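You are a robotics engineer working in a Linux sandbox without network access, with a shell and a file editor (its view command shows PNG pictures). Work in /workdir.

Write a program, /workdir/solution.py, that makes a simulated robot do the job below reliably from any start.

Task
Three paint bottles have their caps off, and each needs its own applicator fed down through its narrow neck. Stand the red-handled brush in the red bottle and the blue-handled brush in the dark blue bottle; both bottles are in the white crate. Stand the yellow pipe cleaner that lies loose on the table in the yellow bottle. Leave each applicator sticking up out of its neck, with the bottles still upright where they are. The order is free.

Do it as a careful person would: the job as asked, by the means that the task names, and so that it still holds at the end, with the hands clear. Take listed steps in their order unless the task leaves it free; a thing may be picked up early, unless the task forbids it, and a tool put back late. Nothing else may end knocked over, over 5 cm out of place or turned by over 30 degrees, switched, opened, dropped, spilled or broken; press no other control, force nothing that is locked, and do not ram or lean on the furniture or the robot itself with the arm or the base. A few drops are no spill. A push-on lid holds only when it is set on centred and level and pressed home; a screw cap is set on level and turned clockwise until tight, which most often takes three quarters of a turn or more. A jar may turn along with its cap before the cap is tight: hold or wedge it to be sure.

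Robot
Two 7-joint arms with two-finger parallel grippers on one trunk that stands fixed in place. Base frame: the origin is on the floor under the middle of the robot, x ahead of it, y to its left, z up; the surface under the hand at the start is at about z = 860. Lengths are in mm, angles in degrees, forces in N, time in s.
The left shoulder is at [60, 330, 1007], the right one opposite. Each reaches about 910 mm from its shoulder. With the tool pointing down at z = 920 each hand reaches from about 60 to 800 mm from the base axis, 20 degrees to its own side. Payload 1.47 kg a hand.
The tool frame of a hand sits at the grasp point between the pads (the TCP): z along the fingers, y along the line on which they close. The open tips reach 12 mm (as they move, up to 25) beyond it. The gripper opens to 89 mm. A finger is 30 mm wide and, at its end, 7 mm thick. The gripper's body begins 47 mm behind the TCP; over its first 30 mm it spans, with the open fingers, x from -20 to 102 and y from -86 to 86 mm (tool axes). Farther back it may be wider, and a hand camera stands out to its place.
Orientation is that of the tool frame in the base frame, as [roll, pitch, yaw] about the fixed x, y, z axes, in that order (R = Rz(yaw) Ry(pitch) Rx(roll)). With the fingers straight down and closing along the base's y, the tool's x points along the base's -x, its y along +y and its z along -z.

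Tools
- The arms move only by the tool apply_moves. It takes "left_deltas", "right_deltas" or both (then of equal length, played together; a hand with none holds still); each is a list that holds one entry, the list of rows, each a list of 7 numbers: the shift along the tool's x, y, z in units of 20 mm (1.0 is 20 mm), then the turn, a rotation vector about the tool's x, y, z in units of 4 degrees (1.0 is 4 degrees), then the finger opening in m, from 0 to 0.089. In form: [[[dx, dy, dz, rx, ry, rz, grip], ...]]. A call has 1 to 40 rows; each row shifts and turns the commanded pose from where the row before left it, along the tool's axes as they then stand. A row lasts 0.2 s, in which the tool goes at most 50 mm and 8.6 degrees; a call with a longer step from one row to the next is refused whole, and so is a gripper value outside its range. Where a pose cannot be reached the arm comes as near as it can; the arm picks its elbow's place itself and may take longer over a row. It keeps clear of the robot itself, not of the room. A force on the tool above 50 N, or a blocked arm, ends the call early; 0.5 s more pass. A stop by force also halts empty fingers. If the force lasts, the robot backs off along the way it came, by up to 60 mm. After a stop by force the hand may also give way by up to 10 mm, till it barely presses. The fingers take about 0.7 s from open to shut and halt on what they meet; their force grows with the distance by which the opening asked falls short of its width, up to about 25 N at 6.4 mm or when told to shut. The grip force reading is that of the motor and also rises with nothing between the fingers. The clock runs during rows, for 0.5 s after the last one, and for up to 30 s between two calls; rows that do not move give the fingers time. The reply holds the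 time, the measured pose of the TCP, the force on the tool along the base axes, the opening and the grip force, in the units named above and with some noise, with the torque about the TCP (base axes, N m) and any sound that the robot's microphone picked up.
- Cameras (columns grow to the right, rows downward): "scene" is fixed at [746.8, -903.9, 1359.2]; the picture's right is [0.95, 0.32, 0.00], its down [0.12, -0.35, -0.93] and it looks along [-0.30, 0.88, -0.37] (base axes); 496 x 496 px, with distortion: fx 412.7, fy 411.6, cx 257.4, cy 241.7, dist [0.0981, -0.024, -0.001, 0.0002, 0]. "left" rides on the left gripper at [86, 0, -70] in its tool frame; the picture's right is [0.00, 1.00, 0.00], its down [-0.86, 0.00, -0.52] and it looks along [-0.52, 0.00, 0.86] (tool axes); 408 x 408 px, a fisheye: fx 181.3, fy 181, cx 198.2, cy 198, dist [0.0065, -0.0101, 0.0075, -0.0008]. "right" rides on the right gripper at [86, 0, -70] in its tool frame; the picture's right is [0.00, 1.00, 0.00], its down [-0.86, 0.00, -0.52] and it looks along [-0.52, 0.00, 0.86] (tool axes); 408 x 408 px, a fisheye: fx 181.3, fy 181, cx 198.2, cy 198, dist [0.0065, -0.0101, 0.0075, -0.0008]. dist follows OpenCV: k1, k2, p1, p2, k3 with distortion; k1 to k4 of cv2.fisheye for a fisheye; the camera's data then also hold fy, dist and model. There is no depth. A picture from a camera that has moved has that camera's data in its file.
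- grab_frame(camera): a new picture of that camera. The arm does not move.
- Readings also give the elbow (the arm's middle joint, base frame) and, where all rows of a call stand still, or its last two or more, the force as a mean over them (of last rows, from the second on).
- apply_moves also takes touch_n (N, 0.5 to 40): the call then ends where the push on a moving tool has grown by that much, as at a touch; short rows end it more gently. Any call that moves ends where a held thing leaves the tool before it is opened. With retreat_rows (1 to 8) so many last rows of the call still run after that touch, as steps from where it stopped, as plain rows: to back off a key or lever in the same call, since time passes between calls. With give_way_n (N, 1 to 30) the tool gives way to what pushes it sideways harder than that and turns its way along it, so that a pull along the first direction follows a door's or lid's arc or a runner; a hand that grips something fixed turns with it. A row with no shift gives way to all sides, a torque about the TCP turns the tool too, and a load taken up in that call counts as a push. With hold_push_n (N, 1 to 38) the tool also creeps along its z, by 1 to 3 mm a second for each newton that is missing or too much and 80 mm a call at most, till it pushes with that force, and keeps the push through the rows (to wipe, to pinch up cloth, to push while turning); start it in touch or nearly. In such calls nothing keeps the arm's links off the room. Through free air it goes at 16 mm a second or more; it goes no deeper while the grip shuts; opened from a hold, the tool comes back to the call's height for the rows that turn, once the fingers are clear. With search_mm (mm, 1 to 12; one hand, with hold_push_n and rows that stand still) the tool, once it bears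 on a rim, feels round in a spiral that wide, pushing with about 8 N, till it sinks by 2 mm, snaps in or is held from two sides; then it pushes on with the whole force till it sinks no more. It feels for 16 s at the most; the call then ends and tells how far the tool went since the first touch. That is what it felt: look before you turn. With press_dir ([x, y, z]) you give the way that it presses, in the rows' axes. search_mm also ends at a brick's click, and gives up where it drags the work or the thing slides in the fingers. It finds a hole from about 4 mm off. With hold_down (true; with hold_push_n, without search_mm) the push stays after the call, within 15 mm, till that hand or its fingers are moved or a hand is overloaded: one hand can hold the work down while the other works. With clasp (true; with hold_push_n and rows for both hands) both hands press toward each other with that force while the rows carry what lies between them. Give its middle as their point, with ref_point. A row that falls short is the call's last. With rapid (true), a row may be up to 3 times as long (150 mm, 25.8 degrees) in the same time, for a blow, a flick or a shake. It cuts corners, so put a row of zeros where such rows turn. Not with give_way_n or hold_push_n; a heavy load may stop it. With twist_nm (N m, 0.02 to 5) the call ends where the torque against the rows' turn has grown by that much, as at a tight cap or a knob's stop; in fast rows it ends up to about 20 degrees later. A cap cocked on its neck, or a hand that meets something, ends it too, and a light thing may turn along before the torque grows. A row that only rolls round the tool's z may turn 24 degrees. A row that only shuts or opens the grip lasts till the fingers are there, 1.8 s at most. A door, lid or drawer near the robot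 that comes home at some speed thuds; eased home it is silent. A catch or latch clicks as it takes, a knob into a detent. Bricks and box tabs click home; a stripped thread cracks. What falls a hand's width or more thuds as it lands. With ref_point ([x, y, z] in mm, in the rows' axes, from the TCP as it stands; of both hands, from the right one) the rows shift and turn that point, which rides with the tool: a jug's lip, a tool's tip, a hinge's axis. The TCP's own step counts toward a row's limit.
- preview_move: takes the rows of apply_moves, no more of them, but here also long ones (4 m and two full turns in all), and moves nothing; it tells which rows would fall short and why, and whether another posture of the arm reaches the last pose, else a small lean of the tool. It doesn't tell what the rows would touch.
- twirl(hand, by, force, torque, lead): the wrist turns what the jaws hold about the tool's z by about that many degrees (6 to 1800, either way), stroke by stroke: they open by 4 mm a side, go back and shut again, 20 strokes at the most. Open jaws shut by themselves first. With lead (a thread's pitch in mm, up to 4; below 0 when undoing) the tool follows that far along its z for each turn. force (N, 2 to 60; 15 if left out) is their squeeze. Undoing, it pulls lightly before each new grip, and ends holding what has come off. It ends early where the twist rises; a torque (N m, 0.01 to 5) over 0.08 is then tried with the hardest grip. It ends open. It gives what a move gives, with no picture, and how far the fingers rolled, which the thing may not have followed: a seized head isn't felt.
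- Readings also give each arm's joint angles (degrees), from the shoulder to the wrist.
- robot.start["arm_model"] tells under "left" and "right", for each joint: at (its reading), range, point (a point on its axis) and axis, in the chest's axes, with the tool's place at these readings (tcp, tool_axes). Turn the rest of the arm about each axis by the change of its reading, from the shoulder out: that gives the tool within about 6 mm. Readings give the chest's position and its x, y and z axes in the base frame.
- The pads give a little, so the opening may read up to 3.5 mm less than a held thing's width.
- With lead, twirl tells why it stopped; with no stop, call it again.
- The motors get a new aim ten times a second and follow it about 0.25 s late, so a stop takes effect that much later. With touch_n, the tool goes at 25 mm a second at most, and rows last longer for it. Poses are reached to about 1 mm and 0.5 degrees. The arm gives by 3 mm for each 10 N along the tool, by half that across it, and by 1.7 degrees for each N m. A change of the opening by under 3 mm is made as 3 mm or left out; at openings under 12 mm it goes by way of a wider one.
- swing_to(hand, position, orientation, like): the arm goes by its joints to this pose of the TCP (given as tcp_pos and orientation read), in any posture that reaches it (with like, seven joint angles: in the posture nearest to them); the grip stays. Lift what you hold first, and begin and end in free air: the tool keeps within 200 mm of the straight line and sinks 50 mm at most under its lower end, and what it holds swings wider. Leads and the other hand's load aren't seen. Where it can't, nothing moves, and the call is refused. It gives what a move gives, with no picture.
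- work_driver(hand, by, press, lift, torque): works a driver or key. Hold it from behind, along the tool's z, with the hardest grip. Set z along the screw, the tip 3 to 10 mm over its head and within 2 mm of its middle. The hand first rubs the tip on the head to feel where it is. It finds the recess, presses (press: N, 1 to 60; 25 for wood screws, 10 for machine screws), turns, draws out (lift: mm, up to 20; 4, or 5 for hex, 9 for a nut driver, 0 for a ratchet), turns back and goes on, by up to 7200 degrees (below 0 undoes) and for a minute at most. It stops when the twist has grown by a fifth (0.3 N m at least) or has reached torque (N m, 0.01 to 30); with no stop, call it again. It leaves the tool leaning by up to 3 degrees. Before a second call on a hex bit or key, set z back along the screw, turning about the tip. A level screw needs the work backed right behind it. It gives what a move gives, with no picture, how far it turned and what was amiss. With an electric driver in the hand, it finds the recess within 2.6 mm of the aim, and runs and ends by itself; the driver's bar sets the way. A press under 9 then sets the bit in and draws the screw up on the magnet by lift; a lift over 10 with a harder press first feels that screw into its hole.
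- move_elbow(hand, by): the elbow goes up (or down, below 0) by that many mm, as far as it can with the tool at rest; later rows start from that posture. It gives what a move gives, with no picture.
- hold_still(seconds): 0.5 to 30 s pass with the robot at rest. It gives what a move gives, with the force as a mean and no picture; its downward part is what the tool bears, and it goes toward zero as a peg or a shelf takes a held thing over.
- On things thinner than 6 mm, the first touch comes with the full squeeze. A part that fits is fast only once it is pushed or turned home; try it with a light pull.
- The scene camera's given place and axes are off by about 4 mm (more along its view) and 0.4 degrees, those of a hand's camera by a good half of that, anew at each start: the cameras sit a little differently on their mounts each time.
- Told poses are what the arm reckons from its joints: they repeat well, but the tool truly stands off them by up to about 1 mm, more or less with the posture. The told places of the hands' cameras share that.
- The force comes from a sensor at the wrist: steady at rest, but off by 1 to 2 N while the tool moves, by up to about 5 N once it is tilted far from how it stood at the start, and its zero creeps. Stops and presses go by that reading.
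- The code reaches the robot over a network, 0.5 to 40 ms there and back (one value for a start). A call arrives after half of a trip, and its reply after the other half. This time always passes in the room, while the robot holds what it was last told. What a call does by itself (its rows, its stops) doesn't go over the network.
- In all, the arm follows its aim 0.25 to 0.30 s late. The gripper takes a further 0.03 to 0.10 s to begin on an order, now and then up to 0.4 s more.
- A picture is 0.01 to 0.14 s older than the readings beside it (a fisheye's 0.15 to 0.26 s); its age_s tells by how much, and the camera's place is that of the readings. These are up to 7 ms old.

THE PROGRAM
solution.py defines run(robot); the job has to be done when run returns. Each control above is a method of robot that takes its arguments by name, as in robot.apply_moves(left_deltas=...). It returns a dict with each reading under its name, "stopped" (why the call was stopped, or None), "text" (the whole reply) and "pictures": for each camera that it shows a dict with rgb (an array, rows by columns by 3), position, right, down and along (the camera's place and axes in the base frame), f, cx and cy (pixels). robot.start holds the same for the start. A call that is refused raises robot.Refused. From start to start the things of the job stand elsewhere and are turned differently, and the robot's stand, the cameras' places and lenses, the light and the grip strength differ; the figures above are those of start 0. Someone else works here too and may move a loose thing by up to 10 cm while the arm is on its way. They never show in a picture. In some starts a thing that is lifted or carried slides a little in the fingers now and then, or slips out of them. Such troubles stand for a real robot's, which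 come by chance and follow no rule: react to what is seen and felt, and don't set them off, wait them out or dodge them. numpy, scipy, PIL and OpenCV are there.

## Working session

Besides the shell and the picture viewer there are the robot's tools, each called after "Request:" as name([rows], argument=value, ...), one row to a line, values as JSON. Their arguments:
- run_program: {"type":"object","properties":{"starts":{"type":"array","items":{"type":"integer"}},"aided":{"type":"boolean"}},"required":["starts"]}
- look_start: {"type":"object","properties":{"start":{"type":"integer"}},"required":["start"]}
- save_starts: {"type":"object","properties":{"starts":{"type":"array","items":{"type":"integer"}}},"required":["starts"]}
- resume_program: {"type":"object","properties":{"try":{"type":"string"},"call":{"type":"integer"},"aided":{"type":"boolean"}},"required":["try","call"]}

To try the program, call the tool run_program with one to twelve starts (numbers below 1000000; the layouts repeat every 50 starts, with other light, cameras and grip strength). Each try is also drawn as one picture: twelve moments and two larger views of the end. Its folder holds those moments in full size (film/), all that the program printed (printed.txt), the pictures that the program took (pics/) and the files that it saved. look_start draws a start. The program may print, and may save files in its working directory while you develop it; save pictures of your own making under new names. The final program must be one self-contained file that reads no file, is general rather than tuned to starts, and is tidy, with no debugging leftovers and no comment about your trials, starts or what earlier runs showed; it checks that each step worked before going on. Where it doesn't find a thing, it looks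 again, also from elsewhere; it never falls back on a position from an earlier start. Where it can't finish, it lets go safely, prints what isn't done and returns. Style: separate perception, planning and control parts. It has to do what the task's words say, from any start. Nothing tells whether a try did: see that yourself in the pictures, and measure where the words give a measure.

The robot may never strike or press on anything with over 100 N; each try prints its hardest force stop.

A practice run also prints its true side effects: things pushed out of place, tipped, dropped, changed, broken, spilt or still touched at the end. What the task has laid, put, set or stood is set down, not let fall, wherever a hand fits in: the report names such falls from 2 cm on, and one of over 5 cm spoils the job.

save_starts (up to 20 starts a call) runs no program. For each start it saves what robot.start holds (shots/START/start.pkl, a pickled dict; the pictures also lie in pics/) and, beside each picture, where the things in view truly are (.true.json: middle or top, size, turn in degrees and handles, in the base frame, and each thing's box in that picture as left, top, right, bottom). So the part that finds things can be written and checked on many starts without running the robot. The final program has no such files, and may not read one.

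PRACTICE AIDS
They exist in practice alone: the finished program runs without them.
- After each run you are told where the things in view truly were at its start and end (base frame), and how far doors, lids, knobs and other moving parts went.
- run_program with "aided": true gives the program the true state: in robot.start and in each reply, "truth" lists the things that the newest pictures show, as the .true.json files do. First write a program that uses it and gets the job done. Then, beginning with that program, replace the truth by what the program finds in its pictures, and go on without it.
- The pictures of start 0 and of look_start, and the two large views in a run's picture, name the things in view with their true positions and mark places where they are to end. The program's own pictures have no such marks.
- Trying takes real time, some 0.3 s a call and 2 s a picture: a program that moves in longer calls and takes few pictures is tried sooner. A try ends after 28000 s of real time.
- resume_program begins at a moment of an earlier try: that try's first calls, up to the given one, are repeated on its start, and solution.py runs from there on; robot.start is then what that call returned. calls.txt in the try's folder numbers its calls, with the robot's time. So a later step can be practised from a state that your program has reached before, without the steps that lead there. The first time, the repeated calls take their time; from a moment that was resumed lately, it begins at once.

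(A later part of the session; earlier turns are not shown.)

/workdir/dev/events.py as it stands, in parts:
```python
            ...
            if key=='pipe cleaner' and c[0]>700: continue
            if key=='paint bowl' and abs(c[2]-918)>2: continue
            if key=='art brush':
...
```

```bash
cd /workdir && sed -i "s/            if key=='paint bowl' and abs/            if key=='pipe cleaner' and c[0]>700: continue\n            if key=='paint bowl' and abs/" dev/events.py && python dev/events.py 011 012 013 | sed 's/stand\///; s/travel\/reach\/swing/~/; s/ R\[.*//' | cut -c1-150 | head -70
```

```text
011_start2
  #34-35 pick_up/pinch/feel/follow art brush1 MOVED [276. 136. 865.] -> [332. 103. 865.] yaw 176.0
012_start0
  #150-151 hand_over/offer/lay_down/open/follow pipe cleaner FELL [366.   4. 868.] -> [367.  -8. 871.] yaw -86.0
012_start1
012_start3
  #136 hand_over/offer/~ pipe cleaner SLID in right by [ 0.5  0.2 -4.3]
012_start4
  #177-178 feed/lay_down/open/follow pipe cleaner FELL [327.  37. 883.] -> [332.  36. 867.] yaw 2.0
  #206 pick_up/pinch/line/follow pipe cleaner SLID in right by [ 0.  -0.4 -4. ]
012_start5
012_start6
  #79-80 pick_up/pinch/feel/follow art brush0 MOVED [411. -49. 865.] -> [ 411. -105.  865.] yaw 109.0
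013_start10
013_start11
  #92-93 hand_over/offer/~/swin art brush0 FELL [ 304.   90. 1132.] -> [576. -60. 869.] yaw 162.0
  #199 hand_over/offer/~ pipe cleaner SLID in right by [ 0.4  0.1 -5.8]
  #208-209 hand_over/offer/lay_down/open/follow pipe cleaner FELL [386.  59. 871.] -> [384.  70. 870.] yaw 96.0
013_start12
  #88-89 hand_over/offer/~ art brush0 FELL [ 451.  -26. 1064.] -> [410.  -9. 865.] yaw -172.0
013_start13
013_start14
013_start15
  #82-83 pick_up/pinch/feel/follow art brush0 MOVED [370. -29. 865.] -> [358. -94. 864.] yaw -174.0
  #115 pick_up/lay_down/feel/follow scribbled scrap SLID in right by [ -0.1   0.1 -10.1]
  #193 hand_over/offer/~ pipe cleaner SLID in right by [ 0.1  0.2 -4.1]
013_start16
  #176-177 pick_up/lay_down/open/follow pipe cleaner FELL [373.   6. 870.] -> [367.  -1. 870.] yaw -131.0
  #216-217 hand_over/offer/lay_down/open/follow pipe cleaner FELL [384.  -7. 871.] -> [378. -13. 862.] yaw -135.0
013_start17
  #33-34 pick_up/pinch/feel/follow art brush1 MOVED [186.  60. 865.] -> [221. 146. 865.] yaw 87.0
013_start18
  #34-35 pick_up/pinch/feel/follow art brush1 MOVED [300.  50. 865.] -> [367.  38. 865.] yaw -179.0
  #48 hand_over/offer/lay_down/travel/reach/s art brush1 SLID in right by [-0.4 -0.3  4.9]
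  #50 hand_over/offer/lay_down/feel/follow scribbled scrap SLID in right by [ 0.  -0.2 -9. ]
013_start7
013_start8
  #33-34 pick_up/pinch/feel/follow art brush1 MOVED [275. 129. 865.] -> [316. 195. 864.] yaw 13.0
  #156 hand_over/offer/~ pipe cleaner SLID in right by [ 0.3  0.1 -4.3]
013_start9
```

```bash
cd /workdir && ls && wc -l src/*.py && cat build.sh && cat src/a_geometry.py
```

```text
build.sh
dev
pics
runs
shots
solution.py
src
start0
tools_ls.py
tools_ls2.py
up.py
v
  198 src/a_geometry.py
  366 src/b_perception.py
  415 src/c_planning.py
  119 src/d_control.py
  385 src/e_job.py
 1483 total
#!/bin/sh
cd /workdir
if [ "$1" = final ]; then cat src/*.py > solution.py; else cat src/*.py dev/hook.py > solution.py; fi
"""Stands two brushes and a pipe cleaner in their paint bottles.

Each applicator is pinched off the table by the right hand and handed over in
the air.  The left hand takes it by its upper end and feeds it down the neck,
while the camera of the right hand checks how it sits in the fingers.

Lengths are in mm, angles in degrees, poses are 4 x 4 matrices in the base frame.
"""
from dataclasses import dataclass, replace
from itertools import islice, product

import cv2
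import numpy as np
from scipy import ndimage
from scipy.spatial.transform import Rotation

TABLE = 860.0
UP = np.array([0.0, 0.0, 1.0])

CAMERA_PLACE = np.array([86.0, 0.0, -70.0])  # in the tool frame
CAMERA_AXES = np.array([[0.0, -0.8559, -0.5171], [1.0, 0.0, 0.0], [0.0, -0.5171, 0.8559]])
FINGER_REACH = 25.0  # of the nearly shut finger tips beyond the TCP

BOTTLE_HEIGHT = 146.0
BOTTLE_DEPTH = 143.0  # from the rim to the floor inside
BOTTLE_RADIUS = 26.0
NECK_RADIUS = 10.5


class Setback(Exception):
    """A step did not work out; the text tells what was seen or felt."""


# ============================================================== geometry

def unit(vector):
    vector = np.asarray(vector, float)
    return vector / np.linalg.norm(vector, axis=-1, keepdims=True)


def heading(angle):
    return np.array([np.cos(np.radians(angle)), np.sin(np.radians(angle)), 0.0])


def azimuth(vector):
    return np.degrees(np.arctan2(vector[1], vector[0]))


def angle_between(a, b):
    return np.degrees(np.arccos(np.clip(unit(a) @ unit(b), -1, 1)))


def turn(axis, angle):
    return Rotation.from_rotvec(unit(axis) * np.radians(angle)).as_matrix()


def across(vector, axis):
    """The unit vector along the part of `vector` that is square to `axis`."""
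    axis = unit(axis)
    return unit(vector - axis * np.dot(vector, axis))


def make_pose(point, axes):
    pose = np.eye(4)
    pose[:3, :3], pose[:3, 3] = axes, point
    return pose


def pointing(point, z, x):
    """The pose at `point` with this z axis and its x axis as near to `x` as can be."""
    z, x = unit(z), across(np.asarray(x, float), z)
    return make_pose(point, np.column_stack([x, np.cross(z, x), z]))


def reaching(point, direction, dip):
    """The tool pose that points `dip` below the horizontal, its camera on the upper side."""
    ahead = heading(direction)
    sin, cos = np.sin(np.radians(dip)), np.cos(np.radians(dip))
    return pointing(point, cos * ahead - sin * UP, sin * ahead + cos * UP)


def roll_pitch_yaw(pose):
    axes = pose[:3, :3]
    yaw = azimuth(axes[:, 0])
    rest = turn(UP, -yaw) @ axes
    return [*np.degrees([np.arctan2(-rest[1, 2], rest[1, 1]), np.arctan2(-rest[2, 0], rest[0, 0])]).tolist(), float(yaw)]


def with_camera_at(eye, pose):
    """The pose with the same axes that has its camera at `eye`."""
    return make_pose(eye - pose[:3, :3] @ CAMERA_PLACE, pose[:3, :3])


def shifted(pose, by):
    return make_pose(pose[:3, 3] + by, pose[:3, :3])


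def backed_off(pose, by):
    return shifted(pose, -by * pose[:3, 2])


def transform(pose, points):
    return np.asarray(points) @ pose[:3, :3].T + pose[:3, 3]


def gap(a, b):
    """Distance and angle between two poses."""
    angle = Rotation.from_matrix(a[:3, :3].T @ b[:3, :3]).magnitude()
    return np.linalg.norm(a[:3, 3] - b[:3, 3]), np.degrees(angle)


def between(a, b, step, step_angle=8.0):
    """Evenly spaced poses after `a` up to `b`."""
    distance, angle = gap(a, b)
    count = int(max(1, np.ceil(distance / step), np.ceil(angle / step_angle)))
    spin = Rotation.from_matrix(a[:3, :3].T @ b[:3, :3]).as_rotvec()
    return [make_pose(a[:3, 3] + share * (b[:3, 3] - a[:3, 3]),
                      a[:3, :3] @ Rotation.from_rotvec(share * spin).as_matrix())
            for share in np.arange(1, count + 1) / count]


def balls(points, radius):
    """Spheres, as rows of x, y, z and radius."""
    points = np.reshape(points, (-1, 3))
    return np.column_stack([points, np.broadcast_to(radius, len(points))])


@dataclass(frozen=True)
class Kind:
    """An applicator.  Places along it count from the end that goes into the paint."""
    name: str
    colour: str
    length: float  # of the straight part
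    profile: tuple  # places and the radii there
    dyed_from: float  # where the colour begins
    pinch_at: tuple  # best, lowest and highest place for the hand that picks it up
    hold_at: float  # place for the hand that feeds it in
    least_depth: float  # of the tip in the bottle before it may be let go
    hook: tuple = None  # how far the bent upper end goes on, and how far to the side

    def radius(self, places):
        return np.interp(places, *self.profile)


BRUSH_PROFILE = ((0, 12, 29, 59, 90, 150, 225), (0.8, 2.8, 2.8, 3.3, 4.5, 3.7, 1.3))
BLUE_BRUSH = Kind("blue brush", "blue", 225.0, BRUSH_PROFILE, 59.0, (105.0, 65.0, 140.0), 190.0, 135.0)
RED_BRUSH = replace(BLUE_BRUSH, name="red brush", colour="red")
PIPE_CLEANER = Kind("pipe cleaner", "yellow", 151.0, ((0, 151), (2.7, 2.7)), 0.0, (62.0, 17.0, 82.0), 131.0,
                    least_depth=98.0, hook=(11.5, 17.0))  # the paint bears it from about that depth on


@dataclass(frozen=True)
class Stick:
    """An applicator at some place."""
    kind: Kind
    tip: np.ndarray
    axis: np.ndarray  # from the tip to the upper end
    bend: np.ndarray  # square to the axis: the side to which a hook points

    def at(self, places):
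        return self.tip + np.multiply.outer(places, self.axis)

    def place_of(self, point):
        return float((point - self.tip) @ self.axis)

    def moved(self, pose):
        return Stick(self.kind, transform(pose, self.tip), pose[:3, :3] @ self.axis, pose[:3, :3] @ self.bend)

    def flipped(self):
        return replace(self, tip=self.at(self.kind.length), axis=-self.axis)

    def slid(self, by):
        return replace(self, tip=self.at(by))

    def offset_from(self, other):
        """How far the farther end lies from that of `other`."""
        ends = [0.0, self.kind.length]
        return np.linalg.norm(self.at(ends) - other.at(ends), axis=1).max()

    def hook_points(self, shares):
        onward, aside = self.kind.hook
        return self.at(self.kind.length) + np.outer(shares, onward * self.axis + aside * self.bend)

    def balls(self):
        places = np.linspace(0, self.kind.length, 30)
        shaft = balls(self.at(places), self.kind.radius(places))
        return np.vstack([shaft, balls(self.hook_points([0.3, 0.6, 1.0]), 2.7)]) if self.kind.hook else shaft


def distance_to_axis(stick, point):
    return np.linalg.norm(point - stick.at(stick.place_of(point)))


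def bottle_balls(neck):
    """Spheres that fill the upright bottle whose rim is centred at `neck`."""
    depths = np.arange(38.0, BOTTLE_HEIGHT, 10.0)
    return np.vstack([balls(neck - np.outer(depths, UP), BOTTLE_RADIUS + 1),
                      balls([neck - 5 * UP + 7 * heading(a) for a in range(0, 360, 60)], 6.0)])
```

```bash
cd /workdir && cat src/b_perception.py
```

```text
# ============================================================== perception

# Edges of one finger and of the gripper's body, from point to point in the tool frame,
# as the hand's own camera sees them with the jaws wide open.
HAND_OUTLINE = np.reshape([
    [16.2, -52.8, -25.6, 15.8, -53.0, -6.8], [16.8, -51.4, -4.0, 16.7, -51.4, 8.4],
    [16.5, -51.5, 10.3, 16.5, -47.2, 10.7], [13.2, -44.4, 11.0, -8.3, -44.7, 11.5],
    [-12.5, -44.3, 9.0, -13.7, -44.8, -19.7], [25.8, -34.2, -46.7, 20.5, -45.4, -47.2],
    [28.2, -45.4, -54.6, 28.0, -46.9, -64.2]], (-1, 2, 3))

# A colour shows by the lesser of two weighted sums of red, green and blue.
STICK_DYES = {"red": ((1, -1, 0), (1, 0, -1)), "blue": ((-1, 0, 1), (0, -2, 2)), "yellow": ((-1, 2, -1), (1, 0, -1))}
BOTTLE_DYES = {"red": ((1, -1, 0), (1, 0, -1)), "blue": ((-2, 0, 2), (-2, 2, 0)), "yellow": ((0, 1, -1), (1, 0, -1))}


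class View:
    """A picture of a hand's fisheye camera, with the camera's place."""

    def __init__(self, picture, tool, opening, mount_error):
        self.rgb = picture["rgb"]
        self.tool = tool
        self.eye = np.array(picture["position"], float) + tool[:3, :3] @ mount_error
        self.axes = np.column_stack([picture["right"], picture["down"], picture["along"]])
        self.focal = np.array([picture["f"], picture["fy"]])
        self.centre = np.array([picture["cx"], picture["cy"]])
        self.lens = np.r_[np.array(picture["dist"])[::-1], 1.0]
        self.room = np.where(self.room_mask(opening)[..., None], self.rgb, np.nan).astype(np.float32)

    def project(self, local):
        radius = np.hypot(local[..., 0], local[..., 1]) + 1e-9
        angle = np.arctan2(radius, local[..., 2]).clip(max=1.4)
        scale = angle * np.polyval(self.lens, angle ** 2) / radius
        return local[..., :2] * scale[..., None] * self.focal + self.centre

    def pixels(self, points):
        return self.project((np.asarray(points) - self.eye) @ self.axes)

    def room_mask(self, opening):
        """The pixels that show neither the hand itself nor the black corners."""
        mask = np.zeros(self.rgb.shape[:2], np.uint8)
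        cv2.circle(mask, (mask.shape[1] // 2, mask.shape[0] // 2), int(0.47 * mask.shape[0]), 1, -1)
        mask[int(self.pixels(transform(self.tool, [26.0, 38.0, -44.0]))[1]):] = 0
        inner, tip = opening / 2, FINGER_REACH - 13.5 * (opening / 89) ** 2
        for side, (near, far, end) in product((1, -1), ((-0.5, 10, tip + 1), (8, 45, tip - 34))):
            corners = list(product((-16, 17), (side * (inner + near), side * (inner + far)), (-50, end)))
            outline = cv2.convexHull(self.pixels(transform(self.tool, corners)).round().astype(np.int32))
            cv2.fillConvexPoly(mask, outline, 0)
        return mask > 0

    def colours(self, points):
        """What the picture shows at a grid of points; NaN where they are out of sight."""
        return cv2.remap(self.room, self.pixels(points).astype(np.float32), None, cv2.INTER_LINEAR,
                         borderValue=(np.nan,) * 3)


def blur(image, sigma):
    return cv2.GaussianBlur(np.asarray(image, np.float32), (0, 0), sigma)


def soft(values, half):
    """Squeezes values into -1 to 1; `half` goes to one half."""
    return values / (np.abs(values) + half)


def average(layers, weights=None):
    """The weighted mean of maps, leaving out where one has no value; NaN where none has."""
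    layers = np.asarray(layers)
    weights = np.isfinite(layers) * (1.0 if weights is None else np.asarray(weights))
    total = weights.sum(axis=0)
    return (np.nan_to_num(layers) * weights).sum(axis=0) / np.where(total > 0, total, np.nan)


def dye(colours, sums):
    """How strongly colours tend to a hue, whatever their brightness."""
    return (colours @ np.float32(sums).T).min(axis=-1) / (colours.sum(axis=-1) + 40)


def grid(frame, reach_x, reach_y, step):
    """Points on the x-y plane of a frame, around its origin."""
    xs, ys = (np.arange(-(reach // step), reach // step + 1) * step for reach in (reach_x, reach_y))
    return frame[:3, 3] + xs[None, :, None] * frame[:3, 0] + ys[:, None, None] * frame[:3, 1]


def level(x, y, z):
    return make_pose([x, y, z], np.eye(3))


def find_mount_error(view):
    """How far a camera sits from its told place, by where it sees the open hand."""
    edges = np.concatenate([HAND_OUTLINE, HAND_OUTLINE[:, ::-1] * [1, -1, 1]])
    points = np.linspace(edges[:, 0], edges[:, 1], 8).reshape(-1, 3)

    def pixels(places):
        return view.project((places - CAMERA_PLACE) @ CAMERA_AXES)

    along = unit(pixels(points + 0.01 * np.tile(edges[:, 1] - edges[:, 0], (8, 1))) - pixels(points))
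    slopes = np.gradient(blur(np.log(view.rgb.mean(axis=2) + 20), 0.9))
    error = np.zeros(3)
    for span, count in ((9.0, 19), (1.0, 7), (0.3, 7)):
        trials = error + np.array(list(product(np.linspace(-span, span, count), repeat=3)))
        where = pixels(points - trials[:, None])[..., ::-1].transpose(2, 0, 1)
        down, right = (ndimage.map_coordinates(slope, where, order=1) for slope in slopes)
        error = trials[np.tanh(4 * (right * along[:, 1] - down * along[:, 0])).mean(axis=1).argmax()]
    return error


# -------------------------------------------------------------- applicators

def ridges(image, step):
    """How far each cell stands out from both its flanks, above and below it in the map."""
    known = np.isfinite(image)
    smooth = blur(np.nan_to_num(image), 1.3 / step) / blur(known, 1.3 / step).clip(1e-3)
    smooth[~known] = np.nan
    flank = int(round(7.5 / step))
    return smooth - np.fmax(np.roll(smooth, flank, axis=0), np.roll(smooth, -flank, axis=0))


@dataclass(frozen=True)
class Match:
    """A fitted stick.  The score is above zero where the pictures speak for it."""
    score: float
    stick: Stick


def best_of(matches):
    return max(matches, key=lambda match: match.score)


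def match_stick(kind, cues_at, frame, reach, angles, step):
    """The best fit of a stick on the x-y plane of `frame`.

    The stick's middle lies within `reach` (along x, along y) of the origin and its axis at one of
    the `angles` from x.  `cues_at` turns a grid of points into a list of (map, half, first place):
    the stick may show in that map as a ridge of height `half` or more, and from that place up it should.
    What is out of sight counts neither for nor against a fit.
    """
    guard, doubt = 16.0, 0.3
    half_length = kind.length / 2 + guard
    sin = np.abs(np.sin(np.radians(angles))).max()
    cues = cues_at(grid(frame, reach[0] + half_length, reach[1] + half_length * sin + 12, step))
    middle = np.array(cues[0][0].shape[::-1]) // 2
    places = np.arange(-(half_length // step), half_length // step + 1) * step + kind.length / 2
    inside = (places >= 0) & (places <= kind.length)
    matches = []
    for angle in angles:
        spin = turn(UP, angle)[:2, :2]
        free = (np.abs(spin) @ reach // step).astype(int)
        edge = (np.array([half_length, 12]) // step).astype(int)
        to_map = np.column_stack([spin, middle - spin @ (free + edge)])
        score = 0
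        for image, half, first in cues:
            turned = cv2.warpAffine(np.float32(image), to_map, 2 * (free + edge) + 1, borderValue=np.nan,
                                    flags=cv2.INTER_LINEAR | cv2.WARP_INVERSE_MAP)
            evidence = np.nan_to_num(soft(ridges(turned, step), half).clip(0) - doubt)
            score += cv2.filter2D(evidence.clip(min=0), -1, np.where(inside, 1.0, -1.0)[None])
            score += cv2.filter2D(evidence.clip(max=0), -1, 1.0 * (inside & (places >= first))[None])
        score = score[edge[1]:-edge[1], edge[0]:-edge[0]] / (len(cues) * inside.sum())
        cell = np.array(np.unravel_index(score.argmax(), score.shape))
        axis = frame[:3, :3] @ heading(angle)
        centre = transform(frame, [*spin @ (cell[::-1] - free) * step, 0])
        matches.append(Match(float(score.max()), Stick(kind, centre - kind.length / 2 * axis, axis, -frame[:3, 2])))
    return best_of(matches)


def frame_of(stick, normal):
    """The frame at the stick's middle with x along it and z along `normal`."""
    return pointing(stick.at(stick.kind.length / 2), normal, stick.axis)


def search_stick(guess, cues_at, normal, reach, swing):
    """A coarse search within `reach` and `swing` degrees of a guess, and then a fine one."""
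    match = match_stick(guess.kind, cues_at, frame_of(guess, normal), reach, np.arange(-swing, swing + 1, 2.5), 1.5)
    match = match_stick(guess.kind, cues_at, frame_of(match.stick, normal), (8, 4), np.arange(-2, 2.1, 0.25), 0.5)
    return Match(match.score, replace(match.stick, bend=across(guess.bend, match.stick.axis)))


def dye_seen(kind, sightings, points):
    """The stick's colour at a grid of points.  A sighting is a view and the pose of the points' frame in it."""
    return average([dye(view.colours(transform(pose, points)), STICK_DYES[kind.colour]).clip(0) for view, pose in sightings])


def fit_hook(stick, sightings):
    """The stick, slid along its axis and turned about it so that its tip and its hook are best seen."""
    slides, turns, near_tip = np.arange(-16, 16.1, 0.5), np.arange(-180, 180, 5.0), np.arange(1.0, 9.0)
    bends = np.array([turn(stick.axis, angle) @ stick.bend for angle in turns])
    hooks = np.vstack([replace(stick, bend=bend).hook_points(np.linspace(0.25, 0.95, 8)) for bend in bends])

    def evidence(sighting, points):
        seen = dye_seen(stick.kind, [sighting], points + np.outer(slides, stick.axis)[:, None])
        return np.nan_to_num(soft(seen, 0.1) - 0.45)

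    scores = 0.01 * np.cos(np.radians(turns))
    for view, pose in sightings:
        aside = unit(np.cross(stick.axis, transform(np.linalg.inv(pose), view.eye) - stick.tip))
        telling = np.minimum(np.abs(bends @ aside) / 0.4, 1)  # a hook in line with its shaft tells little
        hook = evidence((view, pose), hooks).reshape(len(slides), len(turns), -1).mean(axis=2)
        tip = (evidence((view, pose), stick.at(near_tip)) - evidence((view, pose), stick.at(-near_tip))).mean(axis=1)
        scores = scores + (np.minimum(hook, hook * telling) + 0.5 * tip[:, None]) / len(sightings)
    slide, angle = np.unravel_index(scores.argmax(), scores.shape)
    return Match(scores.max(), replace(stick.slid(slides[slide]), bend=bends[angle]))


def right_way_round(stick, sightings):
    """The stick or its flipped self: the hook is at the upper end, the bare ferrule near the lower."""
    if stick.kind.hook:
        kept, flipped = fit_hook(stick, sightings), fit_hook(stick.flipped(), sightings)
        return flipped.stick if flipped.score > kept.score + 0.03 else kept.stick
    ferrule = np.linspace(0.55, 0.9, 10) * stick.kind.dyed_from
    kept, flipped = np.nan_to_num(dye_seen(stick.kind, sightings, np.array([stick.at(ferrule), stick.flipped().at(ferrule)])))
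    return stick.flipped() if flipped.mean() < kept.mean() - 0.03 else stick


def table_cues(kind, views, bare_end=True):
    """A lying stick shows by its colour; the bare end of a brush shows by its contrast alone."""
    def cues_at(points):
        colours = [view.colours(points) for view in views]
        cues = [(average([dye(seen, STICK_DYES[kind.colour]) for seen in colours]), 0.04, kind.dyed_from)]
        if kind.dyed_from and bare_end:
            size = int(10 / np.linalg.norm(points[0, 1] - points[0, 0])) * 2 + 1
            usual = [cv2.medianBlur(np.nan_to_num(seen, nan=90).astype(np.uint8), size) for seen in colours]
            odd = [np.abs(np.log((seen + 20) / (plain + 20.0))).mean(axis=2) for seen, plain in zip(colours, usual)]
            cues.append((average(odd), 0.1, 0.0))
        return cues
    return cues_at


def find_lying(kind, views, centre, reach):
    """The applicator that lies anywhere within `reach` (along x, along y) of `centre`, or None."""
    frame = level(*centre[:2], TABLE + kind.radius(kind.length / 2))
    rough = match_stick(kind, table_cues(kind, views, bare_end=False), frame, reach, np.arange(0, 180, 3.0), 2.5)
    match = best_of(search_stick(way, table_cues(kind, views), UP, (kind.dyed_from + 12, 6), 2.5)
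                    for way in (rough.stick, rough.stick.flipped()))
    if min(rough.score, match.score) < 0.07:
        return None
    return right_way_round(match.stick, [(view, np.eye(4)) for view in views])


def confirm_lying(stick, view):
    """The stick's exact line, if it still lies about where it was, or None."""
    match = search_stick(stick, table_cues(stick.kind, [view]), UP, (8, 8), 5)
    return match.stick.slid(match.stick.place_of(stick.tip)) if match.score > 0.05 else None


def change(view, other, points):
    """How much two pictures from one place differ at a grid of points, exposure aside."""
    gain = np.nanmedian((view.room + 5) / (other.room + 5), axis=(0, 1))
    return np.abs(np.log((view.colours(points) + 14) / (other.colours(points) * gain + 14))).mean(axis=2)


def find_held(load, sightings, backdrops, slide=35.0):
    """How a stick sits in the fingers, in the tool frame, or None.

    Each sighting is a view and the pose of the holding tool; its backdrop is a view from the same
    place with the tool elsewhere.  Flat pads keep the stick in the tool's x-z plane.
    """
    def cues_at(points):
        hidden = np.where((np.abs(points[..., 0]) < 24) & (points[..., 2] < FINGER_REACH + 8), np.nan, 0)
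        changes = [change(view, backdrop, transform(tool, points)) for (view, tool), backdrop in zip(sightings, backdrops)]
        return ([(seen + hidden, 0.15, 0.0) for seen in changes]
                + [(dye_seen(load.kind, sightings, points) + hidden, 0.06, load.kind.dyed_from)])

    normal = np.array([0.0, 1.0, 0.0])
    guess = replace(load, tip=load.tip * [1, 0, 1], axis=across(load.axis, normal))
    match = search_stick(guess, cues_at, normal, (slide, 45), 35)
    return match.stick if match.score > 0.05 else None


def is_standing(kind, neck, view, backdrop):
    """Whether something of the stick's colour has come to stick up out of the neck."""
    height = min(kind.length + (kind.hook[0] if kind.hook else 0) - BOTTLE_DEPTH, 60.0)
    points = grid(pointing(neck + (height / 2 + 3) * UP, (view.eye - neck) * [1, 1, 0], UP), height / 2 - 3, 28, 1.0)
    gained = dye(view.colours(points), STICK_DYES[kind.colour]) - dye(backdrop.colours(points), STICK_DYES[kind.colour])
    evidence = soft(np.nan_to_num(change(view, backdrop, points)), 0.2) + soft(np.nan_to_num(gained), 0.08)
    return (evidence.max(axis=0) - np.median(evidence, axis=0)).mean() > 0.45


# -------------------------------------------------------------- bottles

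def ring(radius, width, step):
    """A ring-shaped kernel that sums to one, and the outward directions in it."""
    offsets = np.arange(-((radius + 2 * width) // step), (radius + 2 * width) // step + 1) * step
    x, y = np.meshgrid(offsets, offsets)
    distance = np.hypot(x, y) + 1e-6
    kernel = np.exp(-0.5 * ((distance - radius) / width) ** 2)
    return kernel / kernel.sum(), x / distance, y / distance


def neck_scores(colour, views, frame, reach, step):
    """For each cell of a level grid, how much it looks like a dark hole over coloured shoulders."""
    points = grid(frame, reach[0] + 36, reach[1] + 36, step)
    rim, outward_x, outward_y = ring(NECK_RADIUS, max(0.7, 0.6 * step), step)
    shoulders, surround = ring(19.5, 2.5, step)[0], ring(34.0, 2.5, step)[0]
    holes, dyes, weights = [], [], []
    for view in views:
        seen = view.colours(points)
        slope_y, slope_x = np.nan_to_num(np.gradient(blur(np.log(seen.max(axis=2) + 12), 0.7 / step), step))
        size = np.hypot(slope_x, slope_y) + 0.1
        holes.append(cv2.filter2D(slope_x / size, -1, rim * outward_x) + cv2.filter2D(slope_y / size, -1, rim * outward_y))
        hue = soft(np.nan_to_num(dye(view.colours(points - 24 * UP), BOTTLE_DYES[colour])), 0.15).clip(0)
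        dyes.append(cv2.filter2D(hue, -1, shoulders) - 0.4 * cv2.filter2D(hue, -1, surround))
        in_sight = cv2.filter2D(np.isfinite(seen[..., 0]).astype(np.float32), -1, shoulders) > 0.85
        weights.append(in_sight * unit(view.eye - points)[..., 2].clip(0) ** 4)
    trust = np.minimum(np.sum(weights, axis=0) / 0.4, 1)
    scores = trust * np.sqrt(np.nan_to_num(average(holes, weights).clip(0) * average(dyes, weights).clip(0)))
    edge = int(36 // step)
    return scores[edge:-edge, edge:-edge], points[edge:-edge, edge:-edge]


def match_neck(colour, views, centre, reach, lifts, step):
    """The likeliest centre of the rim near `centre`, and its score; the bottle stands `lifts` above the table."""
    found = []
    for lift in lifts:
        scores, points = neck_scores(colour, views, level(*centre[:2], TABLE + BOTTLE_HEIGHT + lift), reach, step)
        found.append((points.reshape(-1, 3)[scores.argmax()], float(scores.max())))
    return max(found, key=lambda fit: fit[1])


def find_neck(colour, views, centre, reach):
    """The open bottle of this colour within `reach` of `centre`, roughly, or None."""
    neck, score = match_neck(colour, views, centre, reach, (1, 8), 1.5)
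    return neck if score > 0.2 else None


def confirm_neck(colour, views, neck):
    """The exact centre of the rim, from views close above it, or None."""
    found, score = match_neck(colour, views, neck, (14, 14), np.arange(0, 15, 2.0), 0.5)
    return found if score > 0.3 else None


def is_in_place(colour, views, neck):
    """Whether views from the side show the bottle about where it was measured."""
    return match_neck(colour, views, neck, (12, 12), [neck[2] - TABLE - BOTTLE_HEIGHT], 1.0)[1] > 0.2


# -------------------------------------------------------------- other things

def find_clutter(views, centre, reach):
    """Points on edges that stand above the table: where all views agree on a pattern."""
    step, heights = 2.0, np.arange(0.0, 150.0, 5.0)
    table = grid(level(*centre[:2], TABLE), *reach, step)
    agreement = []
    for height in heights:
        patterns = []
        for view in views:
            shade = np.log(view.colours(table + height * UP) + 20)
            detail = shade - blur(shade, 2.0)
            patterns.append(detail / np.sqrt(cv2.blur(np.nan_to_num(detail ** 2).mean(axis=2), (7, 7)) + 0.0012)[..., None])
        count = np.isfinite(patterns).all(axis=3).sum(axis=0)
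        patterns = np.nan_to_num(patterns)
        shared = (patterns.sum(axis=0) ** 2 - (patterns ** 2).sum(axis=0)).mean(axis=2)
        agreement.append(cv2.blur(np.float32(shared / np.maximum(count * (count - 1), 12)), (7, 7)))
    agreement = np.array(agreement)
    height = heights[agreement.argmax(axis=0)]
    raised = (agreement.max(axis=0) > 0.6) & (agreement.max(axis=0) > agreement[:3].max(axis=0) + 0.3) & (height > 15)
    raised = ndimage.binary_opening(raised, np.ones((2, 2)))
    return (table + height[..., None] * UP)[raised]


def columns(points, necks):
    """Spheres that fill the room under the points, leaving out the known bottles."""
    for neck in necks:
        points = points[np.linalg.norm(points[:, :2] - neck[:2], axis=1) > BOTTLE_RADIUS + 12]
    cells = {(x, y, z) for x, y, top in np.round((points - TABLE * UP) / 8) for z in np.arange(top, 0, -1)}
    return balls(8 * np.reshape(sorted(cells), (-1, 3)) + TABLE * UP, 6.0)
```

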